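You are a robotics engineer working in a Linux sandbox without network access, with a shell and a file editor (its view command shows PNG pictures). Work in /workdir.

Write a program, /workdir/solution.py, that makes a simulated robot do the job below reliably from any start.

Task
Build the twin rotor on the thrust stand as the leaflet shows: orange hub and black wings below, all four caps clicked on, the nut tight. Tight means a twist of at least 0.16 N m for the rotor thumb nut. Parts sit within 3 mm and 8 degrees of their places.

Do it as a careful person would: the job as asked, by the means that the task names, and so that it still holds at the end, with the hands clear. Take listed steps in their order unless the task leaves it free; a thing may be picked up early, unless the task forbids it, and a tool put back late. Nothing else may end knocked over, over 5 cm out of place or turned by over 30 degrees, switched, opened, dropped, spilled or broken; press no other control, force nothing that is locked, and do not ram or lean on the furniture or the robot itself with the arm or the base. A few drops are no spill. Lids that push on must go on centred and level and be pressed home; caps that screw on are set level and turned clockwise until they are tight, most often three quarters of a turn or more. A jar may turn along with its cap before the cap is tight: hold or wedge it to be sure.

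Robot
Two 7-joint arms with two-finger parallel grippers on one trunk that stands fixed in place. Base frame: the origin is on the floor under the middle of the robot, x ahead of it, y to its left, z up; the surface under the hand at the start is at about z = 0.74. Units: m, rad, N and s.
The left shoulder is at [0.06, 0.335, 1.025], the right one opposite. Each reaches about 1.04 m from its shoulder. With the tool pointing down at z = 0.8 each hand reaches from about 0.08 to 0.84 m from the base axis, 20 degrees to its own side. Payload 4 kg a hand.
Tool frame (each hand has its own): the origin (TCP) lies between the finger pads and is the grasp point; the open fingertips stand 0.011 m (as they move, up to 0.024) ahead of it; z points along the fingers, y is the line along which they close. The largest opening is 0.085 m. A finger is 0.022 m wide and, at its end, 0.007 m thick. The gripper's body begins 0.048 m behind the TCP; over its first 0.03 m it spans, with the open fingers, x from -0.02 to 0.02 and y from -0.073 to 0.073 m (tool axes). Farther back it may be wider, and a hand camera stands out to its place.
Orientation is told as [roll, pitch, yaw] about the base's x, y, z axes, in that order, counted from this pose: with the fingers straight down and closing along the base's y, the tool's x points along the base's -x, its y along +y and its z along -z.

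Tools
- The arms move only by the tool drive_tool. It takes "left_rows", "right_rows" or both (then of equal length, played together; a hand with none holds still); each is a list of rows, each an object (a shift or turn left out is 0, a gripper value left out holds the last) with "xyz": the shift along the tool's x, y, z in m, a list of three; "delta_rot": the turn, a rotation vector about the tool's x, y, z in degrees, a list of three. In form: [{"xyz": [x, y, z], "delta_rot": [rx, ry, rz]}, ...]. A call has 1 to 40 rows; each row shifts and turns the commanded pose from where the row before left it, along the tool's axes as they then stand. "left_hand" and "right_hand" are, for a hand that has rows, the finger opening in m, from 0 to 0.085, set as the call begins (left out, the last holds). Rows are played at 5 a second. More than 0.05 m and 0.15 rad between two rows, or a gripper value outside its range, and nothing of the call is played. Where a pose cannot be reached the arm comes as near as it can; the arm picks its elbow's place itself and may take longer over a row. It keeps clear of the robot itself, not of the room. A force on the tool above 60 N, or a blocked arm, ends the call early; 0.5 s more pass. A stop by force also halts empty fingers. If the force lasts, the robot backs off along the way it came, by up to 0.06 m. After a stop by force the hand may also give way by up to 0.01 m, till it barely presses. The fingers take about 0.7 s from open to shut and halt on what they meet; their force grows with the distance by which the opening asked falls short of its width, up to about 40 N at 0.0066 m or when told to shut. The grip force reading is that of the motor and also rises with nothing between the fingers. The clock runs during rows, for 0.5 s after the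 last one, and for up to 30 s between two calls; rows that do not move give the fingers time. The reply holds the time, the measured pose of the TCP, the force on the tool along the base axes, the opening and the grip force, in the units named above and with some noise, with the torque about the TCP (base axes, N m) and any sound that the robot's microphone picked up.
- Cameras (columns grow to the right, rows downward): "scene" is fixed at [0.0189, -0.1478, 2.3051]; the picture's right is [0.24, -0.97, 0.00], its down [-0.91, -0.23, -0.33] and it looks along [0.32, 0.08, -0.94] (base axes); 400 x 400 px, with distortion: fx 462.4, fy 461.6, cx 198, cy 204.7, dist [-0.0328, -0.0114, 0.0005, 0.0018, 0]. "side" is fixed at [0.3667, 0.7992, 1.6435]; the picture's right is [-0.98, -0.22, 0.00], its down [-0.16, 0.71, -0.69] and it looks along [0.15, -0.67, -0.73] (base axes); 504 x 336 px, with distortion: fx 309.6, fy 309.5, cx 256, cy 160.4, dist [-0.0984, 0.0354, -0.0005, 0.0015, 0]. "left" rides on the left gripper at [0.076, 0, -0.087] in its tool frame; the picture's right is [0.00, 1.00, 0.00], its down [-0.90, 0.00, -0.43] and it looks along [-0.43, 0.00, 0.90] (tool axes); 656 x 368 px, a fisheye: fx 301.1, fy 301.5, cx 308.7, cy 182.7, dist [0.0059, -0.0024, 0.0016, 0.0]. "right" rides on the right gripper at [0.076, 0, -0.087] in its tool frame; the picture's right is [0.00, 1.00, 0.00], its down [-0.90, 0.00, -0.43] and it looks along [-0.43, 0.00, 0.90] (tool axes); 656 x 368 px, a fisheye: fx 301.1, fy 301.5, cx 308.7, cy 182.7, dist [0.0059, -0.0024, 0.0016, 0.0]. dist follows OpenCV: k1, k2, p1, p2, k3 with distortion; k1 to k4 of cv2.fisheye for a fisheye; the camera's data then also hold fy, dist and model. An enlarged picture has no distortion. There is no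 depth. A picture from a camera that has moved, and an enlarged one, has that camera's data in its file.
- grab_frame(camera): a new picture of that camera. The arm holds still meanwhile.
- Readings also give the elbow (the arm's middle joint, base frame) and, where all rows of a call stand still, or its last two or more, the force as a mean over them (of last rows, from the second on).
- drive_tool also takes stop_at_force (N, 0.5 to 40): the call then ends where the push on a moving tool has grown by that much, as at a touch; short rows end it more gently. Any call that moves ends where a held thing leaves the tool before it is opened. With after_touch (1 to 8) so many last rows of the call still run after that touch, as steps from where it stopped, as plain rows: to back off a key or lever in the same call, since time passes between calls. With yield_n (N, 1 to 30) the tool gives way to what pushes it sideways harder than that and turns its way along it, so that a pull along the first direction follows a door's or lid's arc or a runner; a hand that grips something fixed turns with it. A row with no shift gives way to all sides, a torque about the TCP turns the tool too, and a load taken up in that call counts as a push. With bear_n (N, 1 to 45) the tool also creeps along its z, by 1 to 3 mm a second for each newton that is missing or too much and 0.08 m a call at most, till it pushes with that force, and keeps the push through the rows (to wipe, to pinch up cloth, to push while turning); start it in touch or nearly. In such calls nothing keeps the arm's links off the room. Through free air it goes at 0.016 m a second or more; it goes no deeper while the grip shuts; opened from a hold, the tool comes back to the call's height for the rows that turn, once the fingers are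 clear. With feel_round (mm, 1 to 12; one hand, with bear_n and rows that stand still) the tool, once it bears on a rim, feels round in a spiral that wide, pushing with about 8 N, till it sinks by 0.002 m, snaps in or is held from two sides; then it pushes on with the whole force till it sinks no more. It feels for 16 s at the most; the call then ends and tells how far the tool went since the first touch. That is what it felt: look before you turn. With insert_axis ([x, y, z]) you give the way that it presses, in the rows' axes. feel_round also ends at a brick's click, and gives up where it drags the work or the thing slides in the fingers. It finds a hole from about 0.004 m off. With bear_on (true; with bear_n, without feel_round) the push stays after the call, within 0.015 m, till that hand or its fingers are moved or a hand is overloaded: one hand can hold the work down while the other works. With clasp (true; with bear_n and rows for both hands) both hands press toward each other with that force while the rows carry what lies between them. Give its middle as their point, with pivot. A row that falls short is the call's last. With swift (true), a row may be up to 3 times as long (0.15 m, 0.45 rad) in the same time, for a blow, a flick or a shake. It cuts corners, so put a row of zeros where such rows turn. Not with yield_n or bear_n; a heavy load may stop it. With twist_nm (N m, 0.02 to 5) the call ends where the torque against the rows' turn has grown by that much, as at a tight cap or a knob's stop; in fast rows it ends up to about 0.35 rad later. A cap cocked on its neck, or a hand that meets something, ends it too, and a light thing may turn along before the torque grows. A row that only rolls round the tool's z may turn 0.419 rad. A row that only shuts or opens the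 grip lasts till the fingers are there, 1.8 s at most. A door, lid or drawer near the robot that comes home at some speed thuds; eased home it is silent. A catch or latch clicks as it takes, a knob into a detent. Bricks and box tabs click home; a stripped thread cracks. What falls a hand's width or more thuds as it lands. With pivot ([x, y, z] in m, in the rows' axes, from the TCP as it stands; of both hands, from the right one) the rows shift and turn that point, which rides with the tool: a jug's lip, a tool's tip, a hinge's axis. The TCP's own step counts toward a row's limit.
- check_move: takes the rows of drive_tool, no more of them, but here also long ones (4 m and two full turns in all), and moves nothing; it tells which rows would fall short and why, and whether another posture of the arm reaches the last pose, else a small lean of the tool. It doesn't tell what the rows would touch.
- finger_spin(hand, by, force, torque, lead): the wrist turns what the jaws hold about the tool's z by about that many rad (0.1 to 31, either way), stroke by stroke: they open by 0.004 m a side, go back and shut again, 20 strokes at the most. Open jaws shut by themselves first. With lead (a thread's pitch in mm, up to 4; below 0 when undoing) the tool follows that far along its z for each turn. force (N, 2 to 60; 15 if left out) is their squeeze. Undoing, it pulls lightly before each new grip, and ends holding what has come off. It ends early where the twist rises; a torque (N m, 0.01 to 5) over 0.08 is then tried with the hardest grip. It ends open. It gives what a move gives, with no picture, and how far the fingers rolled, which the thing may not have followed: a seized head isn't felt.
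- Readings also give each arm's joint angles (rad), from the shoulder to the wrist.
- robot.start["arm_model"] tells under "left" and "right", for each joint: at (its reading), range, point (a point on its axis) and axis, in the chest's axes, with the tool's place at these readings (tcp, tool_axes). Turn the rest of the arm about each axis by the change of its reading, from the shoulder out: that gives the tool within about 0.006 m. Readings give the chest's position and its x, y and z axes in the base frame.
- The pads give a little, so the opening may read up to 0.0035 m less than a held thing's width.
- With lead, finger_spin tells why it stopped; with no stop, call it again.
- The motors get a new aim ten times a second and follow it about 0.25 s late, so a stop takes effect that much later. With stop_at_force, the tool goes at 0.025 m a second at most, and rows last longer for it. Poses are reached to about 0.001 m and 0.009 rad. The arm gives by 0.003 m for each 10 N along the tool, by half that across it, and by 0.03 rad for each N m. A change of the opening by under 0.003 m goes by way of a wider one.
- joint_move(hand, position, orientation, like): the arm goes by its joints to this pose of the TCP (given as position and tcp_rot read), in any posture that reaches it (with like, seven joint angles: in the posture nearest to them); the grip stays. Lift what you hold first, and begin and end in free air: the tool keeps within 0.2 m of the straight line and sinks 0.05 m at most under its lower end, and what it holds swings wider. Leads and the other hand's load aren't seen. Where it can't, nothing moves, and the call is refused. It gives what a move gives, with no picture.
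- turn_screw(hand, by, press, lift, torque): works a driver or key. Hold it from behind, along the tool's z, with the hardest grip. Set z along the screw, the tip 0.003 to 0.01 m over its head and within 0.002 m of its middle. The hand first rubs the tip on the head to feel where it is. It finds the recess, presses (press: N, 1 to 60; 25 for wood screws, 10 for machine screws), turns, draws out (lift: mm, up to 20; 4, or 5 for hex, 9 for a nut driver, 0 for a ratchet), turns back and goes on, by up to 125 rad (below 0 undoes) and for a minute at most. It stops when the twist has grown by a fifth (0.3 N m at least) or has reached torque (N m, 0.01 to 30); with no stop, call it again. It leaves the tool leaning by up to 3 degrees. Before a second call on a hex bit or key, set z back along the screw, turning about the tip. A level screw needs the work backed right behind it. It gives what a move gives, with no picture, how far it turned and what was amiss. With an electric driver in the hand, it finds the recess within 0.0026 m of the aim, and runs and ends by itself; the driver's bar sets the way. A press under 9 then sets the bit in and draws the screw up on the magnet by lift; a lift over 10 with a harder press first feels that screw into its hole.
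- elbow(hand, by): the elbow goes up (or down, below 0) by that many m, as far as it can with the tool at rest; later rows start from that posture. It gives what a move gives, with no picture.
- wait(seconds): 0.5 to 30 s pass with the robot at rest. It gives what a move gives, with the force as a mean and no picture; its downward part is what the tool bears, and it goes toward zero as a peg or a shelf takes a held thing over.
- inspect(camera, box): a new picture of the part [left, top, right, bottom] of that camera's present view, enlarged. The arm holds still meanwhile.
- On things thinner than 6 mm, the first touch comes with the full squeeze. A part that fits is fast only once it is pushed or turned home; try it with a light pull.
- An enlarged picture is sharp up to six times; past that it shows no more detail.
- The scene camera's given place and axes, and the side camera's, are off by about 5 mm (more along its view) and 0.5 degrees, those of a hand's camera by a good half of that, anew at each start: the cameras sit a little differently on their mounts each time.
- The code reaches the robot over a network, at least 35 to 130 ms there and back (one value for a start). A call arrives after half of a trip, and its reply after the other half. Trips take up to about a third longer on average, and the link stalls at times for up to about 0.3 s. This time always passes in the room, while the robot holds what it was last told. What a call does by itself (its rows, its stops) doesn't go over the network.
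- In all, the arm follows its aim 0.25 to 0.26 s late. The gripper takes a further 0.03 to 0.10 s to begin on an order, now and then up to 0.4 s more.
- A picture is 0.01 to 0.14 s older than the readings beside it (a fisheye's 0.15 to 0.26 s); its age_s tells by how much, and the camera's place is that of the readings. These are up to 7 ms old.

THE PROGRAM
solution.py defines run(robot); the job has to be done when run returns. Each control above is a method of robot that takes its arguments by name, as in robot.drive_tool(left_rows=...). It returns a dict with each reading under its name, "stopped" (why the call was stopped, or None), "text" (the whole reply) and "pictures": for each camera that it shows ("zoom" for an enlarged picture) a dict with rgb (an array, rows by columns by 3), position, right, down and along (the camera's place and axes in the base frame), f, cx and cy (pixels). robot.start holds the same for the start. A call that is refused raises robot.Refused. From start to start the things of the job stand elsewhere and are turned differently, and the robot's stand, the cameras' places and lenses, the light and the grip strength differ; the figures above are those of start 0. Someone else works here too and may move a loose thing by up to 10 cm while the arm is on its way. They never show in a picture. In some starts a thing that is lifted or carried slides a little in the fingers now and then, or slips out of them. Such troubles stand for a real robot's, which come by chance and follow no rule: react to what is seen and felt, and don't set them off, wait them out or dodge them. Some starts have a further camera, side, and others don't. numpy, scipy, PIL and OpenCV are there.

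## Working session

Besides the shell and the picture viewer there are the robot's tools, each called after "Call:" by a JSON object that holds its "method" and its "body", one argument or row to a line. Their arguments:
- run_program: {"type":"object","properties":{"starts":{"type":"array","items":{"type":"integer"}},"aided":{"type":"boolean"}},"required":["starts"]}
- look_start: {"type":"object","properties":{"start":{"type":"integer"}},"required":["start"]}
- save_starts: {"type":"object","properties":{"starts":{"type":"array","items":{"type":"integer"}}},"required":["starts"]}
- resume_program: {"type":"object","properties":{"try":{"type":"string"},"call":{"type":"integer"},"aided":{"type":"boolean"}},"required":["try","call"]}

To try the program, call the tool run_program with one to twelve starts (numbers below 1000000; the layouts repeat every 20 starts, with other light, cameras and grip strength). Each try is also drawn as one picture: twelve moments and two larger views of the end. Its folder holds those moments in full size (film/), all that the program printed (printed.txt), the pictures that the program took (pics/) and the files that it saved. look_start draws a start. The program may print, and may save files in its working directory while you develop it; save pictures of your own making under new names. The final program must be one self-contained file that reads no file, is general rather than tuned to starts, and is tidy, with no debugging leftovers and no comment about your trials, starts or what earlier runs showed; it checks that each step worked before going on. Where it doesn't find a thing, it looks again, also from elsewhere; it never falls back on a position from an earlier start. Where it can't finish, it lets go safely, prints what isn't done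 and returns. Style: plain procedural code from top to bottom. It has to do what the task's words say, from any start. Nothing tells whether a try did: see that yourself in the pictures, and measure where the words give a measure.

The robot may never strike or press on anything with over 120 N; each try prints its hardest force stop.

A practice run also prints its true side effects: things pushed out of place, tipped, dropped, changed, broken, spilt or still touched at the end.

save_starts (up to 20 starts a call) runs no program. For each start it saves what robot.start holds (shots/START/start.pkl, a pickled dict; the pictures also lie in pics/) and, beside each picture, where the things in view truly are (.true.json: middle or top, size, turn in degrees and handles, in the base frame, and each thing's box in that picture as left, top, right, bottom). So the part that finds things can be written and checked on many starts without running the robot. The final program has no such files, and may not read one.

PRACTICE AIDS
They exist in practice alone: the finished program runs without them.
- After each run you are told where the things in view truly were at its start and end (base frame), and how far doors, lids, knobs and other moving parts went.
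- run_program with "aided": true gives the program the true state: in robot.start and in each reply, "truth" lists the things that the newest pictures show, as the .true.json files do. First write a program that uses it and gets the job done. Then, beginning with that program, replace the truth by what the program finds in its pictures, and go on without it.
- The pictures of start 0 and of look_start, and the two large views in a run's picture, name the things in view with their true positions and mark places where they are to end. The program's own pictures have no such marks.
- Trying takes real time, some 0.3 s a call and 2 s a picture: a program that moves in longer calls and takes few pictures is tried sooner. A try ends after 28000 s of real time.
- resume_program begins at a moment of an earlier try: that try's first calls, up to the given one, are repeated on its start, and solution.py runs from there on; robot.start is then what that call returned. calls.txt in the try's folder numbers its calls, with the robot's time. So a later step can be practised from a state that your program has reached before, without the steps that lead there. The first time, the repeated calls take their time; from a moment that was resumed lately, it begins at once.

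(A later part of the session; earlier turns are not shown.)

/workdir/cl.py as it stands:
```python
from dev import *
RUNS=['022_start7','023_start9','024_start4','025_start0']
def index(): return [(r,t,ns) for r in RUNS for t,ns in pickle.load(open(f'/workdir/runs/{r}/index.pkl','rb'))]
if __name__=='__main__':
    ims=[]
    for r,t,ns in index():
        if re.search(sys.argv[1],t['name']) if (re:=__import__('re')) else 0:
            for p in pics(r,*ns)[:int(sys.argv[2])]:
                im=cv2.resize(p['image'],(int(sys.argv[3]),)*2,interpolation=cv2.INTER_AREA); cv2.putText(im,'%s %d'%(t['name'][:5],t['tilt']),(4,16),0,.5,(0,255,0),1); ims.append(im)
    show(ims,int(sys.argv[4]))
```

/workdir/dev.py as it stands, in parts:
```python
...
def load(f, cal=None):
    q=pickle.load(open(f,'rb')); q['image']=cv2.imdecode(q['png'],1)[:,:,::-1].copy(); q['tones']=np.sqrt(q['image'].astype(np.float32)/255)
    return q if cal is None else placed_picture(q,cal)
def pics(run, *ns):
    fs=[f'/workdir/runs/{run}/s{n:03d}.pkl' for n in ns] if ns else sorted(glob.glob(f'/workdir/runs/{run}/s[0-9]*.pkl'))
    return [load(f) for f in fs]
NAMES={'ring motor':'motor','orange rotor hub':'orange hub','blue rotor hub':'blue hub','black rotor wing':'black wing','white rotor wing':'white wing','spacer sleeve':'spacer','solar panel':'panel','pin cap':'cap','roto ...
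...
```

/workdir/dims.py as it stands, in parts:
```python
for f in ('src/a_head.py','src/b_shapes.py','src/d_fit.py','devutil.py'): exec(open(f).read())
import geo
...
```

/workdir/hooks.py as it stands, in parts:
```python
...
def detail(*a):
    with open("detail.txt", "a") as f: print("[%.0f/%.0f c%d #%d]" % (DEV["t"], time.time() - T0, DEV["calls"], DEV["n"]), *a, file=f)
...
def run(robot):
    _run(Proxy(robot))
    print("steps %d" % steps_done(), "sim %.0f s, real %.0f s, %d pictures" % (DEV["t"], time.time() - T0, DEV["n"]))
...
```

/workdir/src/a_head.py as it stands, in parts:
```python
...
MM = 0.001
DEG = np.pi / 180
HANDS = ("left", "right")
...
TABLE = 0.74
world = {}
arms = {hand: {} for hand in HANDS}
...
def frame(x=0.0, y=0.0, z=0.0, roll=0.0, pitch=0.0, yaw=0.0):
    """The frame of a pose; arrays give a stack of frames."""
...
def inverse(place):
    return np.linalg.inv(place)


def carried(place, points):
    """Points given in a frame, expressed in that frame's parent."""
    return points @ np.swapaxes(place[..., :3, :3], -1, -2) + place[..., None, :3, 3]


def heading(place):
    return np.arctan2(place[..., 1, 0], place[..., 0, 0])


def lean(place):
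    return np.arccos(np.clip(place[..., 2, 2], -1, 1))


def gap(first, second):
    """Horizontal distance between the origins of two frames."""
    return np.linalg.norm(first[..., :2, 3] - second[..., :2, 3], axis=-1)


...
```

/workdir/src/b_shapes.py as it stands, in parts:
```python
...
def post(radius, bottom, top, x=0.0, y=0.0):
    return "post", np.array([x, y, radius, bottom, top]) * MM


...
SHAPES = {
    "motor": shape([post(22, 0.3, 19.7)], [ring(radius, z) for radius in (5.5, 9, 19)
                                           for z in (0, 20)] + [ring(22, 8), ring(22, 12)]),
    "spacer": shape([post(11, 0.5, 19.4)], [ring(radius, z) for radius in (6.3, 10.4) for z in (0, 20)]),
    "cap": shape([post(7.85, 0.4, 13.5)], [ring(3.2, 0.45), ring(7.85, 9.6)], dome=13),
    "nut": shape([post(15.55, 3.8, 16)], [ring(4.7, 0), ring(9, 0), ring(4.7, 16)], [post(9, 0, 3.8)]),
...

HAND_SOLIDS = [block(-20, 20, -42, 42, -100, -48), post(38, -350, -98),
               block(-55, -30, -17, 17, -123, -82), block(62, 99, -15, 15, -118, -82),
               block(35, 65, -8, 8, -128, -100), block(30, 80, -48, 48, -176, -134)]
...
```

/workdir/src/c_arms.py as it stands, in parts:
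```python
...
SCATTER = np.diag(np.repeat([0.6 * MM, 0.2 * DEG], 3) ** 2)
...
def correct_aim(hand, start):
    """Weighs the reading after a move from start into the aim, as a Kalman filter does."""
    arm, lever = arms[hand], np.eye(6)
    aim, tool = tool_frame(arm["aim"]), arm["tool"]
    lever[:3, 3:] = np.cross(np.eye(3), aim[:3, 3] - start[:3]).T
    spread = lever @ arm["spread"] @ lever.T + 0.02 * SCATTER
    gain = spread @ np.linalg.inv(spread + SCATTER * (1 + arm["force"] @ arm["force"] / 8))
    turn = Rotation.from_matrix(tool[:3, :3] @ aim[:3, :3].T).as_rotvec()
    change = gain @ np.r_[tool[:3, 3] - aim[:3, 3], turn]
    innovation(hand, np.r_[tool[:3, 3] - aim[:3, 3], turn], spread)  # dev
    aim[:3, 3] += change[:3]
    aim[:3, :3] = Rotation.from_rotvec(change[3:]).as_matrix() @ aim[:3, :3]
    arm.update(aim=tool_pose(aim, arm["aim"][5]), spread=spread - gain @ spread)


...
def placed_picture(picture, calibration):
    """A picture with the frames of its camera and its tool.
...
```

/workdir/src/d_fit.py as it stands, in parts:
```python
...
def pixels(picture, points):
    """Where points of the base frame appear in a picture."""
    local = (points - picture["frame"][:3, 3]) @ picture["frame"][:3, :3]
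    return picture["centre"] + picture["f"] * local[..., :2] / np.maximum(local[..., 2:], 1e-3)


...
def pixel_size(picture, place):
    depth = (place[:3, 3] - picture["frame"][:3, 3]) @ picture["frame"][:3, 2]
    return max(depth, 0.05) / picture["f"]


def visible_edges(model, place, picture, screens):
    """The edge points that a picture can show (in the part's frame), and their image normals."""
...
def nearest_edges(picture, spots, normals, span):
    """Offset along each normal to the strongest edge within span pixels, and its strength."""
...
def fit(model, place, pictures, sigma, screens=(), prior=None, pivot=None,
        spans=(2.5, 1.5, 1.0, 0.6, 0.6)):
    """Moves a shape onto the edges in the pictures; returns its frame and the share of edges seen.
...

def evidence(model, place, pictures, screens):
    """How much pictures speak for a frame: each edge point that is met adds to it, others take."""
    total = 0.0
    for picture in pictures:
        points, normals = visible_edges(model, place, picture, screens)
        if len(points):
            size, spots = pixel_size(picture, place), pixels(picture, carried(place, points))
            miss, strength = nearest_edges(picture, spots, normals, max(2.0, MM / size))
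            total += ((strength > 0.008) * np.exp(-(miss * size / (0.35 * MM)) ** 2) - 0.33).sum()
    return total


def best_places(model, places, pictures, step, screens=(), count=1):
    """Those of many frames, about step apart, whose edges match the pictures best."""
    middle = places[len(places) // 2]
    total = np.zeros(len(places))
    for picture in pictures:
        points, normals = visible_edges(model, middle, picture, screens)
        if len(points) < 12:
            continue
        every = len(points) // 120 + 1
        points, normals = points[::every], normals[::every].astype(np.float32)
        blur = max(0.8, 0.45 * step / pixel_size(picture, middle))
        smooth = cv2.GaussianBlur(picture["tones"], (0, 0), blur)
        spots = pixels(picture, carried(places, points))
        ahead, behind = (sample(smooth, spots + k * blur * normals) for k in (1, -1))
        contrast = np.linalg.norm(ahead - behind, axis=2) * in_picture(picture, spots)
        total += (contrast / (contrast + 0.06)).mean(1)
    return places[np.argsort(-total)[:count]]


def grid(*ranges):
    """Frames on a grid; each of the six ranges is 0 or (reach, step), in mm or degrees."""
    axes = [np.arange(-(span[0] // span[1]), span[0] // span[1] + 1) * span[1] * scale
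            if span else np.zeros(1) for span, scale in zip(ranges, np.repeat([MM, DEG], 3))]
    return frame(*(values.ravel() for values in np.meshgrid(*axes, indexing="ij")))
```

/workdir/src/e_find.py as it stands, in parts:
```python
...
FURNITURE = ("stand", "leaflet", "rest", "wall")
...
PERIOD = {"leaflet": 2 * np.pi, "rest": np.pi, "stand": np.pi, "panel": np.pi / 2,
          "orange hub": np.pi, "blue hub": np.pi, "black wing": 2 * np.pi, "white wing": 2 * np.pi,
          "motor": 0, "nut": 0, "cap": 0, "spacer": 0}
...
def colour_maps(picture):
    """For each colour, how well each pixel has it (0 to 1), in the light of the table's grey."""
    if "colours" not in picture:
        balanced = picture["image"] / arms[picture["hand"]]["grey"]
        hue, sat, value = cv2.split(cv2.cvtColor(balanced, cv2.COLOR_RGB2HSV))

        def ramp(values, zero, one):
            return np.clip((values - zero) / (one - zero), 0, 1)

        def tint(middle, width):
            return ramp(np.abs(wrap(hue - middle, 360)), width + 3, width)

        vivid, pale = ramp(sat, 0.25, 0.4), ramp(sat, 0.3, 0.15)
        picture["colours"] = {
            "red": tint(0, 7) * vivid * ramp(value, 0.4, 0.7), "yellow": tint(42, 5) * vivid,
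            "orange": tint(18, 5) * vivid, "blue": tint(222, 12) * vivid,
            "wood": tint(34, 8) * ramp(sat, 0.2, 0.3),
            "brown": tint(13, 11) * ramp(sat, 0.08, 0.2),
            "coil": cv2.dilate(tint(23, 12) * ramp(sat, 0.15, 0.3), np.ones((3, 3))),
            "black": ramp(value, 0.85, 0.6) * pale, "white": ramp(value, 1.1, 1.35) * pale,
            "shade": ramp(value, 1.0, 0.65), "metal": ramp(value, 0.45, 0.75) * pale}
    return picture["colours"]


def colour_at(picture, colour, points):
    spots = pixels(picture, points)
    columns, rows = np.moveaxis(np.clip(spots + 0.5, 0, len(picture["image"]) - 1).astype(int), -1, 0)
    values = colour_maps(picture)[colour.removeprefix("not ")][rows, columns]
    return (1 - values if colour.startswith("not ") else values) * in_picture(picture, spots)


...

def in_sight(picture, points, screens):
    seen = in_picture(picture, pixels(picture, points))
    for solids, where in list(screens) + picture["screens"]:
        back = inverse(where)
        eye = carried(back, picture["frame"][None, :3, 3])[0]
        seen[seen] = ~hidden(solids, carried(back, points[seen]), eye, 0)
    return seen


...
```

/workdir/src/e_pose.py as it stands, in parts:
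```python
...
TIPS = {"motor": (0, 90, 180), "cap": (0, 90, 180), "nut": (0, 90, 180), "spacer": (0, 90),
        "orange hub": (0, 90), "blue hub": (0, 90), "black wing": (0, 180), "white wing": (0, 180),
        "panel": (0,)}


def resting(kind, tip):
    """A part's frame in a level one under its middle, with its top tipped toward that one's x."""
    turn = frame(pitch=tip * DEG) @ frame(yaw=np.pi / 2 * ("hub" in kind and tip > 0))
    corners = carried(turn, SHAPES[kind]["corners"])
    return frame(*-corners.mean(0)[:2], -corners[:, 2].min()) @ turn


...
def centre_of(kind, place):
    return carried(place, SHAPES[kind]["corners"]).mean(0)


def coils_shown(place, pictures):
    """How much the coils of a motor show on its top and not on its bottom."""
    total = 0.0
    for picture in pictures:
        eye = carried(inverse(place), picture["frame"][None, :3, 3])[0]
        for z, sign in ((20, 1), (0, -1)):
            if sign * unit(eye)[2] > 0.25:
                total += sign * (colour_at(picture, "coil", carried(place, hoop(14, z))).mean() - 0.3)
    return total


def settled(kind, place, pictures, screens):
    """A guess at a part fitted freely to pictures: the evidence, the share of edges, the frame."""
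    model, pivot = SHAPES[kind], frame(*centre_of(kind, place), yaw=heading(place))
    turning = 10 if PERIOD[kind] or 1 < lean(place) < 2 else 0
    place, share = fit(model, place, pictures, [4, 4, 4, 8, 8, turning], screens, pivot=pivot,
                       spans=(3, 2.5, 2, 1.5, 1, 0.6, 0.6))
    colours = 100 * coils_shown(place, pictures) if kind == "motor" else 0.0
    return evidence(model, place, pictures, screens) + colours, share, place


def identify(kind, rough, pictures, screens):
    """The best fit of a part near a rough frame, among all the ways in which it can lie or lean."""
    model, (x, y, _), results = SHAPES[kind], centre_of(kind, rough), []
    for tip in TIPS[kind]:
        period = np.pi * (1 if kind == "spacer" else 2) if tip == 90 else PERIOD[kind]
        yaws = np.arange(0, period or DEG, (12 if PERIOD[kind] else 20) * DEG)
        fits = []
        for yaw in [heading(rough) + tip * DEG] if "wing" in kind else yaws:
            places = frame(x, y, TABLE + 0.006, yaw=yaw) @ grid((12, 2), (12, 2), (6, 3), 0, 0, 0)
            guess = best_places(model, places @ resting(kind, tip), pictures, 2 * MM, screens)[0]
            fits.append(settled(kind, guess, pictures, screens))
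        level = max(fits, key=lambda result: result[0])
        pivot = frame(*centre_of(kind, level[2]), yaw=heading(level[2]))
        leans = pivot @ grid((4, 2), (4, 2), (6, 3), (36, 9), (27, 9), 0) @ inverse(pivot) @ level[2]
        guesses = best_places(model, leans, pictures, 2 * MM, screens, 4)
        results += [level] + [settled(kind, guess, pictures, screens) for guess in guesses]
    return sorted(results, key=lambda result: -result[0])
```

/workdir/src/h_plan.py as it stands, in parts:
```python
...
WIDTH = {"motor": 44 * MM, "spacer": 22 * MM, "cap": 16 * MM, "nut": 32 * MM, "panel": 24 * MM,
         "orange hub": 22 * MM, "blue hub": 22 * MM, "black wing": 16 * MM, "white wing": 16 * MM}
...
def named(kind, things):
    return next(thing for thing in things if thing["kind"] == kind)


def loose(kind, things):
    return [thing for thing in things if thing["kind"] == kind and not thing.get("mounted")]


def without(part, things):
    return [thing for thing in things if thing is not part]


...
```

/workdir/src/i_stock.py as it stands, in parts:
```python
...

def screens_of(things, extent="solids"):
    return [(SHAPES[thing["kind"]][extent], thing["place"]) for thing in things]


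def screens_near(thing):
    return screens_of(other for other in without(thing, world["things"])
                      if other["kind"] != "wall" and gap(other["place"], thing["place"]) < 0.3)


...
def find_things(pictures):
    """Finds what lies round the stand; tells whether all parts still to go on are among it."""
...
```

```bash
cd /workdir && python - <<'E'
import glob,re
for f in sorted(glob.glob('runs/01[56]*/detail.txt')):
    out=[]
    for l in open(f):
        m=re.search(r'   hub \[.* (\S+)\] (\S+)',l)
        if m: out.append('%.1f%s'%((float(m[1])+45)%90-45,'?' if float(m[2])<=.55 else ''))
        m=re.search(r'squared by (\S+)',l)
        if m: out.append('SQ')
        m=re.search(r'\] (\w+ wing|cap|\w+ hub) (left|right) tilt (\S+)',l)
        if m and 'TABLE' not in l: out.append(('\n   ' if 'hub' in m[1] else '')+'|'+m[1].split()[-1][0]+m[3])
    print(f[5:17],' '.join(out))
E
sed -n 54,64p runs/016_start2/detail.txt | cut -c1-170
```

```text
015_start0/d 
   |h-38 0.3 |w+15 0.0 0.5 |w+15 1.1 1.5 |c-25 1.2 2.8 |c+25 3.0 SQ -0.3 
   |h-15 0.0 |w-15 0.1 1.2 |w-25 -1.8? 1.1 |c-15 1.8 SQ 0.0 |c+0 -0.1 0.5 |c+0 1.3 3.3
015_start1/d 
   |h-38 0.3 |w+15 0.7 1.1 |w+15 1.3 1.4 |c+25 1.6 SQ -1.1 |c+25 -1.0 -0.9 
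   |h+0 0.2 |w+0 1.0? -2.8 |w-15 |w+15 -6.2 SQ 0.3 |w-15 0.6 0.1 |c+15 0.0 0.6 |c+25 0.8 1.9 |c-15 0.5 -0.3
015_start19/ 
   |h+38 0.1 |w+15 0.3 -1.6 |w+15 -0.6 -1.4 |c+25 -1.3 -3.1 |c+25 -2.3 SQ -1.7 
   |h+0 -0.2 |w+15 -0.1 -1.6 |w-15 -2.4 SQ -0.9 |c+0 -0.9 -2.9 |c+38 -4.8 SQ -0.1
015_start6/d 
   |h-38 0.0 |w+15 -0.3 0.6 |w+15 0.9? 0.8 |c+25 1.1 1.2 |c+25 -0.4 1.3 
   |h-15 -0.1 |w-15 -0.4 0.3 |w+0 0.7 -0.6 |w+0 -1.8 -2.2 |w-25 -20.2? SQ 0.6 |c-15 3.3 SQ -1.1 |c+0 -1.0 -1.5 -1.6
016_start10/ 
   |h+38 -1.2 |w+15 |w+15 -0.8 |w+25 -1.0 -0.5 |w+15 |w+15 0.1 -0.1 |c+25 -0.1 -1.6 |c+25 -1.3 0.0 
   |h-15 -0.3 |w-15 1.0 0.9 |w+0 1.1 -0.9 |c-15 -1.3 -5.8 -5.3 |c-15 -5.3 SQ -0.1
016_start12/ 
   |h-38 0.1 |w+15 |w+15 |w+25 0.7 2.7 2.8 |w+15 3.1 -0.7 0.6 |c+25 0.6 2.6 |c-25 2.4 SQ -1.2 -0.6 
   |h-15 -0.3 |w-15 -0.1 0.2 |w+0 0.3 1.6 |c-15 1.8 SQ 1.6 1.6 |c+0 1.8 SQ 1.3
016_start15/ 
   |h+38 0.5 |w+15 1.3 1.8 |w+15 2.1 SQ -0.4 |c+25 -1.6? SQ -3.5 |c+25 -1.4 -2.6? 
   |h+38 0.1 |w-15 0.0 0.3 |w-25 -12.0 SQ -10.6? 17.8? 14.3? 16.1? |w+25 -17.1? -8.4 -17.7? -24.9? -23.3?
016_start16/ 
   |h+38 -0.1 |w+15 |w+15 0.8 0.4 |w+15 0.3 0.3 |c-25 0.3 2.2 -0.7 2.3 |c+25 2.6 SQ -0.4 
   |h-15 -0.4 |w-15 -0.7 -0.6 |w-25 -18.6? -1.2 |c-15 0.2 -0.5 -0.3 |c-15 |c+0 0.0 -0.3
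016_start18/ 
   |h+38 -0.2 |w+15 0.0 0.1? |w+15 1.4 1.8? |c+25 3.1 SQ 1.5 |c+25 3.6? SQ 0.4 
   |h-15 0.2 |w-15 0.4 0.6 |w-25 0.5 -1.0 |c-15 0.0 0.3 0.4 |c+0 -1.2 0.5 0.8
016_start2/d 
   |h+38 -0.3 |w-25 0.0 -0.2 |w+15 0.0 -1.2 |c+25 -1.0 -2.9 |c+25 -2.5 SQ 5.1 
   |h-15 0.1 |w-15 0.1 -4.5 |w-25 -3.7 SQ 0.0 |c-25 2.3 SQ -2.8 -2.6 |c+0 -2.4 SQ -0.7
016_start3/d 
   |h+38 0.3 |w+15 0.3 -0.2 |w+15 0.0 -0.3 |c+25 -0.4 0.1 |c+25 0.4 -1.2 
   |h+0 -0.2 |w+0 0.0 1.6 |w-15 1.5 SQ -0.2 |c+0 0.0 0.0 |c-15 -0.1 1.1 1.0
016_start5/d 
   |h+38 
   |h+38 
   |h+38 
   |h-38 
   |h+38 
   |h-38 
   |h-50 
   |h-38 
   |h+38 
   |h-38 
   |h+38 
   |h-38 
   |h-50
[449/944 c160 #39] cap right tilt +25 grip 2 cost 3.0 from [474.7 -392.0 740.0 | -0.0 -0.0 0.0] to orange hub
[458/953 c162 #40]    seen [474.9 -392.2 740.0 | -0.0 0.0 -0.0] 1.00 moved [0.2 -0.1 0.0 | 0.0 0.0 -0.0]
[464/961 c164 #40]    shut 15.8 [ 0.3 -1.   0.3] 38.2 [-0.7 -0.9 0.8 | 0.4 -0.2 -0.2]
[471/978 c167 #41]    held [-0.1 -0.0 0.2 | -0.0 0.0 0.0] 0.97 slid [-0.7 -0.1 0.2 | -0.0 0.6 0.0] 1.00 shift 0.28
[471/978 c167 #41]    hub [-0.1 0.0 60.0 | 0.0 0.0 87.5] 0.71
[477/989 c169 #41]    lower to -3.0: [-0.7 3.1 9.0 | -0.1 0.2 -0.3] [-0.6 -0.2  0.1] STOP 
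[481/999 c171 #41]    lower to -3.0: [-0.6 3.5 8.7 | 0.1 0.4 -0.3] [-0.3 -0.9  0.7] STOP 
[485/1009 c173 #41]    lower to -3.0: [-0.5 3.2 0.1 | 0.0 0.4 -0.2] [ 0.3 -0.2  0.5] STOP heard: snap
[486/1012 c174 #41]    squared by 2.5
[490/1020 c177 #42]    hub [-0.1 0.0 60.0 | 0.0 0.0 95.1] 0.72
[490/1020 c177 #42]    after [-0.0 -0.1 0.5 | -0.0 0.0 0.0] 0.98
```

```bash
cd /workdir && python - <<'E'
s=open('src/d_fit.py').read()
a=s.index('def evidence'); b=s.index('def best_places(')
s=s[:a]+'''def evidence(model, place, pictures, screens):
    """How much pictures speak for a frame: each edge point that is met adds to it, others take.

    The shape may shift a little for each picture, as the camera's places aren't quite exact.
    """
    total = 0.0
    for picture in pictures:
        own, _ = fit(model, place, [picture], [0.4, 0.4, 0.4, 0, 0, 0], screens, spans=(1, 0.6))
        points, normals = visible_edges(model, own, picture, screens)
        if len(points):
            size, spots = pixel_size(picture, own), pixels(picture, carried(own, points))
            miss, strength = nearest_edges(picture, spots, normals, max(2.0, MM / size))
            total += ((strength > 0.008) * np.exp(-(miss * size / (0.35 * MM)) ** 2) - 0.33).sum()
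    return total


'''+s[b:]
open('src/d_fit.py','w').write(s)
E
cat > t2.py <<'E'
from dev import *
import re
for f in sorted(glob.glob('runs/016*/detail.txt')+glob.glob('runs/015_start6/detail.txt')):
    out=[]; run=f.split('/')[1]
    for l in open(f):
        m=re.search(r'#(\d+)\]    hub \[\S+ \S+ (\S+) .* (\S+)\] (\S+)',l)
        if m:
            p=pics(run,int(m[1]))[0]; world['things']=p['things']; kind='orange hub' if float(m[2])<100 else 'blue hub'
            hub=named(kind,p['things']); pl=p['things'][0]['place']@frame(z=float(m[2])*MM,yaw=float(m[3])*DEG); sc=screens_near(hub)
            pl,sh=fit(SHAPES[kind],pl,[p],[.3,.3,.05,0,0,.1],sc,spans=(1,.6))
            n=len(visible_edges(SHAPES[kind],pl,p,sc)[0])
            out.append('%.1f%s(%d/%d)'%((float(m[3])+45)%90-45,'?' if float(m[4])<=.55 else '',evidence(SHAPES[kind],pl,[p],sc),n))
        m=re.search(r'\] (\w+ wing|cap|\w+ hub) (left|right) tilt (\S+)',l)
        if m and 'TABLE' not in l: out.append(('\n   ' if 'hub' in m[1] else '')+'|'+m[1].split()[-1][0]+m[3])
    if 'start5' not in run: print(run,' '.join(out))
E
python t2.py
```

```text
015_start6 
   |h-38 0.0(51/225) |w+15 -0.3(23/188) 0.6(40/203) |w+15 0.9?(27/190) 0.8(52/208) |c+25 1.1(27/168) 1.2(46/192) |c+25 -0.4(21/166) 1.3(46/187) 
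   |h-15 -0.1(94/350) |w-15 -0.4(96/357) 0.3(70/340) |w+0 0.7(24/121) -0.6(28/114) |w+0 -1.8(26/126) -2.2(19/111) |w-25 -20.2?(-5/43) 0.6(16/89) |c-15 3.3(37/226) -1.1(60/214) |c+0 -1.0(16/110) -1.5(18/96) -1.6(19/186)
016_start10 
   |h+38 -1.2(134/408) |w+15 |w+15 -0.8(45/179) |w+25 -1.0(34/247) -0.5(64/225) |w+15 |w+15 0.1(36/167) -0.1(52/217) |c+25 -0.1(40/194) -1.6(51/192) |c+25 -1.3(26/174) 0.0(26/176) 
   |h-15 -0.3(99/353) |w-15 1.0(29/364) 0.9(64/322) |w+0 1.1(35/172) -0.9(38/179) |c-15 -1.3(63/208) -5.8(39/224) -5.3(77/273) |c-15 -5.3(20/99) -0.1(50/186)
016_start12 
   |h-38 0.1(51/197) |w+15 |w+15 |w+25 0.7(58/247) 2.7(32/237) 2.8(100/306) |w+15 3.1(48/183) -0.7(28/193) 0.6(50/204) |c+25 0.6(28/164) 2.6(36/196) |c-25 2.4(53/164) -1.2(45/167) -0.6(69/251) 
   |h-15 -0.3(90/344) |w-15 -0.1(118/355) 0.2(60/326) |w+0 0.3(29/208) 1.6(34/218) |c-15 1.8(42/225) 1.6(49/228) 1.6(64/296) |c+0 1.8(20/125) 1.3(10/193)
016_start15 
   |h+38 0.5(65/272) |w+15 1.3(16/168) 1.8(32/199) |w+15 2.1(23/166) -0.4(18/193) |c+25 -1.6?(3/182) -3.5(16/181) |c+25 -1.4(24/159) -2.6?(9/180) 
   |h+38 0.1(84/426) |w-15 0.0(97/355) 0.3(68/307) |w-25 -12.0(-1/101) -10.6?(-5/107) 17.8?(-2/242) 14.3?(-14/290) 16.1?(-8/283) |w+25 -17.1?(16/288) -8.4(25/230) -17.7?(-8/256) -24.9?(-12/269) -23.3?(-16/270)
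016_start16 
   |h+38 -0.1(56/271) |w+15 |w+15 0.8(27/160) 0.4(32/186) |w+15 0.3(25/170) 0.3(36/206) |c-25 0.3(45/196) 2.2(44/247) -0.7(14/183) 2.3(47/256) |c+25 2.6(24/153) -0.4(41/192) 
   |h-15 -0.4(90/353) |w-15 -0.7(79/371) -0.6(65/318) |w-25 -18.6?(-7/50) -1.2(24/78) |c-15 0.2(8/212) -0.5(49/236) -0.3(101/288) |c-15 |c+0 0.0(26/113) -0.3(47/206)
016_start18 
   |h+38 -0.2(125/408) |w+15 0.0(30/153) 0.1?(9/186) |w+15 1.4(18/183) 1.8?(6/211) |c+25 3.1(23/208) 1.5(37/202) |c+25 3.6?(-1/160) 0.4(25/185) 
   |h-15 0.2(91/351) |w-15 0.4(80/358) 0.6(55/329) |w-25 0.5(10/30) -1.0(19/108) |c-15 0.0(52/225) 0.3(50/243) 0.4(64/256) |c+0 -1.2(7/106) 0.5(20/175) 0.8(81/265)
016_start2 
   |h+38 -0.3(62/268) |w-25 0.0(104/352) -0.2(79/332) |w+15 0.0(13/194) -1.2(45/202) |c+25 -1.0(35/170) -2.9(24/193) |c+25 -2.5(13/229) 5.1(48/196) 
   |h-15 0.1(117/356) |w-15 0.1(90/345) -4.5(67/294) |w-25 -3.7(7/38) 0.0(16/77) |c-25 2.3(35/208) -2.8(55/202) -2.6(66/277) |c+0 -2.4(22/101) -0.7(16/179)
016_start3 
   |h+38 0.3(65/272) |w+15 0.3(25/180) -0.2(44/181) |w+15 0.0(24/153) -0.3(43/182) |c+25 -0.4(27/180) 0.1(38/214) |c+25 0.4(21/169) -1.2(34/187) 
   |h+0 -0.2(92/318) |w+0 0.0(48/211) 1.6(57/220) |w-15 1.5(64/309) -0.2(70/263) |c+0 0.0(21/123) 0.0(43/193) |c-15 -0.1(60/182) 1.1(44/193) 1.0(54/254)
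```

```bash
cd /workdir && python - <<'E'
def sub(f,*pairs):
    s=open(f).read()
    for a,b in pairs:
        assert s.count(a)==1,(f,a,s.count(a))
        s=s.replace(a,b)
    open(f,'w').write(s)
def between(f,a,b,new):
    s=open(f).read(); i=s.index(a); j=s.index(b,i) if b else len(s)
    open(f,'w').write(s[:i]+new+s[j:])

sub('src/b_shapes.py',("post(38, -350, -98),\n","post(38, -350, -98), post(55, -365, -255),\n"))
sub('src/c_arms.py',("""    spread = lever @ arm["spread"] @ lever.T + 0.02 * SCATTER
    gain = spread @ np.linalg.inv(spread + SCATTER * (1 + arm["force"] @ arm["force"] / 8))
""","""    spread = lever @ arm["spread"] @ lever.T + 0.03 * SCATTER
    unrest = min(4.0, 0.7 + (np.linalg.norm(aim[:3, 3] - start[:3]) / 0.15) ** 2)
    gain = spread @ np.linalg.inv(spread + SCATTER * (unrest + arm["force"] @ arm["force"] / 8))
"""))

# ---- e_pose
between('src/e_pose.py','def settled',None,'''def settled(kind, place, pictures, screens):
    """A guess at a part fitted freely to pictures: the evidence, the share of edges, the frame."""
    model, turning = SHAPES[kind], 10 if PERIOD[kind] or 1 < lean(place) < 2 else 0
    place, share = fit(model, place, pictures, [4, 4, 4, 8, 8, turning], screens,
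                       pivot=level_frame(kind, place), spans=(3, 2.5, 2, 1.5, 1, 0.6, 0.6))
    colours = 100 * coils_shown(place, pictures) if kind == "motor" else 0.0
    return evidence(model, place, pictures, screens) + colours, share, place


def identify(kind, rough, pictures, screens):
    """The best fit of a part near a rough frame, among all the ways in which it can lie or lean."""
    model, (x, y, _), results = SHAPES[kind], centre_of(kind, rough), []
    shifts = grid((24 if "wing" in kind else 12, 2), (12, 2), (6, 3), 0, 0, 0)
    for tip in TIPS[kind]:
        period = np.pi * (1 if kind == "spacer" else 2) if tip == 90 else PERIOD[kind]
        yaws = np.arange(0, period or DEG, (12 if PERIOD[kind] else 20) * DEG)
        if "wing" in kind:
            yaws = heading(rough) + (tip + np.array([-6, 0, 6])) * DEG
        fits = []
        for yaw in yaws:
            places = frame(x, y, TABLE + 0.006, yaw=yaw) @ shifts @ resting(kind, tip)
            guess = best_places(model, places, pictures, 2 * MM, screens)[0]
            fits.append(settled(kind, guess, pictures, screens))
        results.append(max(fits, key=lambda result: result[0]))
        place, pivot = results[-1][2], level_frame(kind, results[-1][2])
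        leans = pivot @ grid((4, 2), (4, 2), (6, 3), (36, 9), (27, 9), 0) @ inverse(pivot) @ place
        results += [settled(kind, guess, pictures, screens)
                    for guess in best_places(model, leans, pictures, 2 * MM, screens, 4)]
    detail("   identify", kind, " | ".join("%.0f %.2f %.0f" % (e, s, lean(p) / DEG) for e, s, p in sorted(results, key=lambda r: -r[0])[::2]))  # dev
    return max(results, key=lambda result: result[0])


def strays(kind, pictures, area, things):
    """Rough frames where pictures show a part's colour that none of the known things accounts for."""
    step = 4 * MM
    xs, ys = np.meshgrid(np.arange(*area[0], step), np.arange(*area[1], step))
    points = np.c_[xs.ravel(), ys.ravel(), np.full(xs.size, TABLE + 0.012)]
    screens = screens_of(thing for thing in things if thing["kind"] not in ("rest", "wall"))
    total, count = np.zeros(xs.size), np.zeros(xs.size)
    for picture in pictures:
        seen = in_sight(picture, points, screens, 5 * MM)
        total += seen * colour_at(picture, STRAY_COLOUR[kind], points)
        count += seen
    width = np.ptp(SHAPES[kind]["corners"], axis=0).max() / step
    shown = ndimage.gaussian_filter((total / np.maximum(count, 1.5)).reshape(xs.shape), width / 4)
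    peaks = (shown == ndimage.maximum_filter(shown, int(width) + 4)) & (shown > 0.05)
    order = np.argsort(-shown[peaks])
    log("   strays", kind, np.c_[xs[peaks], ys[peaks], shown[peaks]][order[:5]].round(3).tolist())  # dev
    return list(frame(xs[peaks], ys[peaks], TABLE)[order]) if peaks.any() else []
''')
sub('src/e_pose.py',('''        "panel": (0,)}
''','''        "panel": (0,)}
# The colour that marks a part however it lies; a wing is found by its looks either way up.
STRAY_COLOUR = {"motor": "black", "cap": "red", "nut": "yellow", "spacer": "busy",
                "orange hub": "orange", "blue hub": "blue", "panel": "brown"}
'''),('''def coils_shown''','''def level_frame(kind, place):
    return frame(*centre_of(kind, place), yaw=heading(place))


def coils_shown'''))
sub('src/e_find.py',('''def in_sight(picture, points, screens):''','''def screens_of(things, extent="solids"):
    return [(SHAPES[thing["kind"]][extent], thing["place"]) for thing in things]


def in_sight(picture, points, screens, swell=0.0):'''),("carried(back, points[seen]), eye, 0)","carried(back, points[seen]), eye, swell)"),
('''        vivid, pale = ramp(sat, 0.25, 0.4), ramp(sat, 0.3, 0.15)
''','''        vivid, pale = ramp(sat, 0.25, 0.4), ramp(sat, 0.3, 0.15)
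        corners = np.sqrt(np.abs(cv2.cornerMinEigenVal(np.sqrt(value), 15)))
'''),('''"metal": ramp(value, 0.45, 0.75) * pale}''','''"metal": ramp(value, 0.45, 0.75) * pale,
            "busy": ramp(corners, 0.005, 0.025) * pale}'''))
sub('src/i_stock.py',('''def screens_of(things, extent="solids"):
    return [(SHAPES[thing["kind"]][extent], thing["place"]) for thing in things]


''',''))
E
cat > t3.py <<'E'
from cl import *
from multiprocessing import Pool
def log(*a): OUT.append(' '.join(map(str,a)))
import dev; dev.log=log; dev.detail=lambda *a:0
def one(run):
    global OUT; OUT=[run]
    W,A,_,_=pickle.load(open(f'runs/017_{run[4:]}/state01.pkl','rb')); world.clear(); world.update(W)
    for h in HANDS: arms[h].update(A[h])
    T=[t for t in pickle.load(open(f'runs/{run}/drops.pkl','rb'))[1] if t['name'] in NAMES and t['centre'][2]>.7]
    P=pics(run,*range(1,21)) if run[:3]!='017' else pics(run)[-20:]
    P=[placed_picture(p,arms[p['hand']]['calibration']) for p in P]
    for n in (10,20):
        if find_things(P[:n]): break
    OUT=[run+' rounds %d'%(n/10)]
    x,y=world['stand'][:2,3]; area=[(x-.3,x+.39),(y-.65,y+.6)]
    used=[]; miss=[]
    for t in T:
        k=NAMES[t['name']]; c=np.array(t['centre'])
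        F=sorted(loose(k,world['things']),key=lambda q:np.linalg.norm(centre_of(k,q['place'])[:2]-c[:2]))
        d=np.linalg.norm(centre_of(k,F[0]['place'])[:2]-c[:2]) if F else 9
        if d<.03: used.append(F[0])
        if d>.004 or F[0]['score']<.5: log('  ',k,c,t['tilt'],'d %.0f'%(d*1000),'score %.2f'%F[0]['score'] if d<.03 else 'MISSING')
        if d>.012: miss.append((k,c))
    false=[q for q in world['things'] if q['kind'] in WIDTH and not any(q is u for u in used)]
    for q in false: log('   FALSE',q['kind'],q['place'][:2,3],'%.2f'%q['score'])
    for k,c in miss:
        if k in STRAY_COLOUR:
            log('   want',c[:2]); strays(k,P[:n],area,[q for q in world['things'] if not any(q is f for f in false) and not (q['kind']==k and gap(q['place'],frame(*c))<.03)])
    return '\n'.join(OUT)
if __name__=='__main__':
    cv2.setNumThreads(1)
    with Pool(2) as p: print('\n'.join(p.map(one,RUNS+['017_'+r[4:] for r in RUNS],1)))
E
time OMP_NUM_THREADS=1 python t3.py
```

```text
022_start7 rounds 2
   orange hub [0.574 0.233 0.759] 13 d 0 score 0.50
   motor [ 0.324 -0.32   0.75 ] 0 d 0 score 0.37
023_start9 rounds 2
   motor [0.452 0.514 0.75 ] 180 d 571 MISSING
   orange hub [0.503 0.483 0.751] 90 d 9 score 0.23
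   FALSE motor [ 0.563 -0.046] 0.18
   want [0.452 0.514]
   strays motor [[0.567, 0.512, 0.865], [0.459, 0.508, 0.818], [0.267, 0.048, 0.554], [0.263, -0.044, 0.548], [0.943, 0.144, 0.506]]
024_start4 rounds 2
   motor [ 0.471 -0.068  0.762] 90 d 204 MISSING
   black wing [ 0.717 -0.034  0.749] 2 d 9 score 0.56
   spacer [0.532 0.458 0.751] 90 d 941 MISSING
   motor [ 0.64  -0.289  0.755] 0 d 408 MISSING
   blue hub [ 0.752 -0.288  0.751] 90 d 9 score 0.26
   cap [0.7   0.236 0.748] 90 d 2 score 0.49
   nut [ 0.734 -0.318  0.748] 180 d 0 score 0.49
   FALSE motor [0.567 0.112] 0.15
   FALSE spacer [ 0.991 -0.363] 0.20
   want [ 0.471 -0.068]
   strays motor [[0.757, 0.452, 0.882], [0.305, -0.02, 0.659], [0.485, -0.068, 0.655], [0.313, -0.192, 0.584], [0.305, -0.68, 0.544]]
   want [0.532 0.458]
   strays spacer [[0.529, 0.452, 0.968], [0.805, 0.496, 0.956], [0.821, 0.324, 0.932], [0.809, 0.448, 0.919], [0.993, -0.636, 0.915]]
   want [ 0.64  -0.289]
   strays motor [[0.757, 0.452, 0.882], [0.305, -0.02, 0.659], [0.485, -0.068, 0.655], [0.313, -0.192, 0.584], [0.305, -0.68, 0.544]]
025_start0 rounds 2
   orange hub [0.656 0.117 0.751] 90 d 6 score 0.23
   black wing [0.475 0.393 0.746] 4 d 5 score 0.66
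   white wing [ 0.941 -0.138  0.744] 3 d 588 MISSING
   nut [0.603 0.061 0.758] 0 d 11 score 0.18
017_start7 rounds 2
   motor [0.461 0.177 0.75 ] 180 d 513 MISSING
   orange hub [0.579 0.209 0.751] 90 d 9 score 0.23
   motor [ 0.333 -0.319  0.762] 90 d 7 score 0.21
   want [0.461 0.177]
   strays motor [[0.155, 0.378, 1.0], [0.155, -0.358, 1.0], [0.167, 0.166, 0.94], [0.367, 0.446, 0.883], [0.175, -0.134, 0.828]]
017_start9 rounds 2
   motor [0.519 0.564 0.75 ] 180 d 9000 MISSING
   spacer [0.624 0.088 0.75 ] 0 d 501 MISSING
   motor [ 0.425 -0.265  0.75 ] 180 d 9000 MISSING
   FALSE spacer [0.754 0.572] 0.18
   want [0.519 0.564]
   strays motor [[0.611, 0.556, 0.891], [0.527, 0.56, 0.827], [0.435, -0.264, 0.684], [0.255, -0.04, 0.538], [0.271, 0.048, 0.535]]
   want [0.624 0.088]
   strays spacer [[0.515, 0.576, 0.996], [0.431, -0.264, 0.988], [0.771, 0.564, 0.974], [0.635, 0.088, 0.959], [0.771, 0.532, 0.932]]
   want [ 0.425 -0.265]
   strays motor [[0.611, 0.556, 0.891], [0.527, 0.56, 0.827], [0.435, -0.264, 0.684], [0.255, -0.04, 0.538], [0.271, 0.048, 0.535]]
017_start4 rounds 2
   black wing [ 0.715 -0.05   0.75 ] 177 d 12 score 0.25
   spacer [0.499 0.289 0.751] 90 d 10 score 0.23
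   cap [ 0.837 -0.021  0.748] 90 d 3 score 0.45
017_start0 rounds 2
   nut [0.606 0.06  0.758] 0 d 11 score 0.22
real	8m28.676s
user	15m51.253s
sys	0m19.047s
```

```bash
cd /workdir && python - <<'E'
s=open('src/e_pose.py').read()
a=s.index('    screens = screens_of(thing for thing in things if'); b=s.index('    order = np.argsort')
s=s[:a]+'''    screens = screens_of((thing for thing in things if thing["kind"] not in ("rest", "wall")), "bulk")
    total, count = np.zeros(xs.size), np.zeros(xs.size)
    for picture in pictures:
        seen = in_sight(picture, points, screens, 5 * MM)
        total += seen * colour_at(picture, STRAY_COLOUR[kind], points)
        count += seen
    shown = (total / np.maximum(count, 1.5)).reshape(xs.shape)
    width = np.ptp(SHAPES[kind]["corners"], axis=0).max() / step
    shown = ndimage.gaussian_filter(shown, width / 4) - 2 * ndimage.gaussian_filter(shown, width)
    peaks = (shown == ndimage.maximum_filter(shown, int(width) + 4)) & (shown > 0.03)
'''+s[b:]
open('src/e_pose.py','w').write(s)
s=open('src/e_find.py').read()
s=s.replace("ramp(corners, 0.005, 0.025)","ramp(corners, 0.008, 0.05)")
open('src/e_find.py','w').write(s)
E
cat > t3.py <<'E'
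from cl import *
from multiprocessing import Pool
import dev; dev.log=lambda *a:OUT.append(a); dev.detail=lambda *a:0
def one(run):
    global OUT; OUT=[]; out=[run]
    W,A,_,_=pickle.load(open(f'runs/017_{run[4:]}/state01.pkl','rb')); world.clear(); world.update(W)
    for h in HANDS: arms[h].update(A[h])
    T=[t for t in pickle.load(open(f'runs/{run}/drops.pkl','rb'))[1] if t['name'] in NAMES and t['centre'][2]>.7]
    P=pics(run,*range(1,21)) if run[:3]!='017' else pics(run)[-20:]
    P=[placed_picture(p,arms[p['hand']]['calibration']) for p in P]
    x,y=world['stand'][:2,3]; area=[(x-.3,x+.39),(y-.65,y+.6)]
    things=[q for q in world['things'] if q['kind'] in FURNITURE]
    for t in T:
        k=NAMES[t['name']]; things.append({'kind':k,'t':t,'place':frame(*t['centre'][:2],TABLE,yaw=t['yaw']*DEG)@resting(k,0)})
    for q in things:
        k=q['kind']
        if k in('motor','spacer') or k in STRAY_COLOUR and (q['t']['tilt']>20 or q['t']['centre'][2]>.757) and k!='cap':
            R=strays(k,P,area,without(q,things)); d=[gap(r,q['place']) for r in R]; i=int(np.argmin(d)) if d else -1
            out.append('  %s %s %d: rank %d d %.0f %s'%(k,q['t']['centre'],q['t']['tilt'],i,d[i]*1000 if d else -1,[r[2] for r in OUT[-1][2]] if i==0 else OUT[-1][2]))
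    return '\n'.join(out)
if __name__=='__main__':
    cv2.setNumThreads(1)
    with Pool(2) as p: print('\n'.join(p.map(one,RUNS+['017_'+r[4:] for r in RUNS],1)))
E
time OMP_NUM_THREADS=1 python t3.py
```

```text
022_start7
  motor [0.441, 0.198, 0.75] 0: rank 0 d 22 [0.267, 0.204, 0.159, 0.155, 0.145]
  orange hub [0.574, 0.233, 0.759] 13: rank 0 d 1 [0.364, 0.246]
  spacer [0.388, 0.327, 0.75] 180: rank 3 d 5 [[0.171, -0.458, 0.341], [0.191, -0.446, 0.299], [0.171, 0.458, 0.282], [0.383, 0.326, 0.28], [0.503, -0.342, 0.27]]
  motor [0.324, -0.32, 0.75] 0: rank 0 d 24 [0.349, 0.204, 0.159, 0.145, 0.143]
023_start9
  motor [0.452, 0.514, 0.75] 180: rank 0 d 7 [0.407, 0.146, 0.115, 0.098, 0.091]
  orange hub [0.503, 0.483, 0.751] 90: rank 0 d 5 [0.35, 0.23]
  spacer [0.623, 0.088, 0.75] 0: rank 0 d 8 [0.387, 0.29, 0.269, 0.261, 0.237]
  motor [0.443, -0.266, 0.75] 0: rank 0 d 20 [0.236, 0.146, 0.098, 0.092, 0.091]
  nut [0.565, -0.047, 0.756] 143: rank 0 d 5 [0.537, 0.039, 0.034]
024_start4
  motor [0.471, -0.068, 0.762] 90: rank 0 d 14 [0.395, 0.126, 0.113, 0.097, 0.084]
  spacer [0.532, 0.458, 0.751] 90: rank 1 d 9 [[0.821, 0.084, 0.418], [0.525, 0.452, 0.291], [0.789, 0.496, 0.257], [0.761, -0.312, 0.239], [0.473, -0.1, 0.235]]
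  motor [0.64, -0.289, 0.755] 0: rank 4 d 6 [[0.757, 0.396, 0.126], [0.497, -0.08, 0.115], [0.541, 0.444, 0.113], [0.669, -0.004, 0.097], [0.645, -0.292, 0.084]]
  blue hub [0.752, -0.288, 0.751] 90: rank 0 d 8 [0.331]
  nut [0.734, -0.318, 0.748] 180: rank 0 d 2 [0.538]
025_start0
  motor [0.341, 0.016, 0.75] 0: rank 0 d 22 [0.298, 0.247, 0.164, 0.156, 0.123]
  orange hub [0.656, 0.117, 0.751] 90: rank 0 d 3 [0.302, 0.209]
  spacer [0.393, -0.321, 0.75] 180: rank 0 d 2 [0.331, 0.301, 0.264, 0.245, 0.239]
  motor [0.482, 0.125, 0.75] 0: rank 0 d 22 [0.249, 0.247, 0.164, 0.156, 0.12]
  nut [0.603, 0.061, 0.758] 0: rank 0 d 16 [0.289, 0.045, 0.037, 0.036]
017_start7
  motor [0.461, 0.177, 0.75] 180: rank 0 d 10 [0.435, 0.205, 0.169, 0.144, 0.142]
  orange hub [0.579, 0.209, 0.751] 90: rank 0 d 4 [0.344, 0.242]
  spacer [0.274, 0.116, 0.75] 180: rank 8 d 9 [[0.171, -0.458, 0.329], [0.191, -0.446, 0.312], [0.171, 0.458, 0.279], [0.603, 0.218, 0.254], [0.407, -0.07, 0.242]]
  motor [0.333, -0.319, 0.762] 90: rank 0 d 18 [0.376, 0.205, 0.169, 0.144, 0.141]
017_start9
  motor [0.519, 0.564, 0.75] 180: rank 0 d 6 [0.384, 0.146, 0.088, 0.087, 0.085]
  spacer [0.624, 0.088, 0.75] 0: rank 1 d 7 [[0.551, 0.568, 0.339], [0.631, 0.088, 0.315], [0.755, 0.584, 0.305], [0.423, 0.152, 0.277], [0.451, 0.008, 0.256]]
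  motor [0.425, -0.265, 0.75] 180: rank 0 d 10 [0.409, 0.146, 0.107, 0.087, 0.087]
  nut [0.689, -0.23, 0.748] 180: rank 0 d 3 [0.595, 0.053]
017_start4
  motor [0.449, -0.094, 0.75] 0: rank 0 d 23 [0.252, 0.126, 0.123, 0.12, 0.112]
  spacer [0.499, 0.289, 0.751] 90: rank 1 d 8 [[0.821, 0.084, 0.404], [0.493, 0.284, 0.253], [0.373, -0.232, 0.235], [0.665, 0.044, 0.224], [0.433, -0.124, 0.221]]
  motor [0.62, -0.215, 0.752] 7: rank 1 d 19 [[0.645, -0.216, 0.192], [0.601, -0.216, 0.144], [0.757, -0.264, 0.125], [0.477, -0.088, 0.124], [0.973, -0.636, 0.12]]
  nut [0.658, -0.325, 0.753] 180: rank 0 d 2 [0.551]
017_start0
  motor [0.341, 0.016, 0.75] 0: rank 0 d 26 [0.302, 0.18, 0.164, 0.159, 0.137]
  spacer [0.447, -0.136, 0.75] 0: rank 1 d 4 [[0.479, 0.322, 0.26], [0.443, -0.138, 0.248], [0.435, 0.33, 0.248], [0.619, 0.086, 0.24], [0.759, 0.53, 0.239]]
  motor [0.482, 0.124, 0.75] 0: rank 0 d 22 [0.246, 0.18, 0.163, 0.159, 0.137]
  nut [0.606, 0.06, 0.758] 0: rank 0 d 13 [0.366, 0.062, 0.046, 0.036, 0.036]
real	3m12.420s
user	5m50.211s
sys	0m5.763s
```

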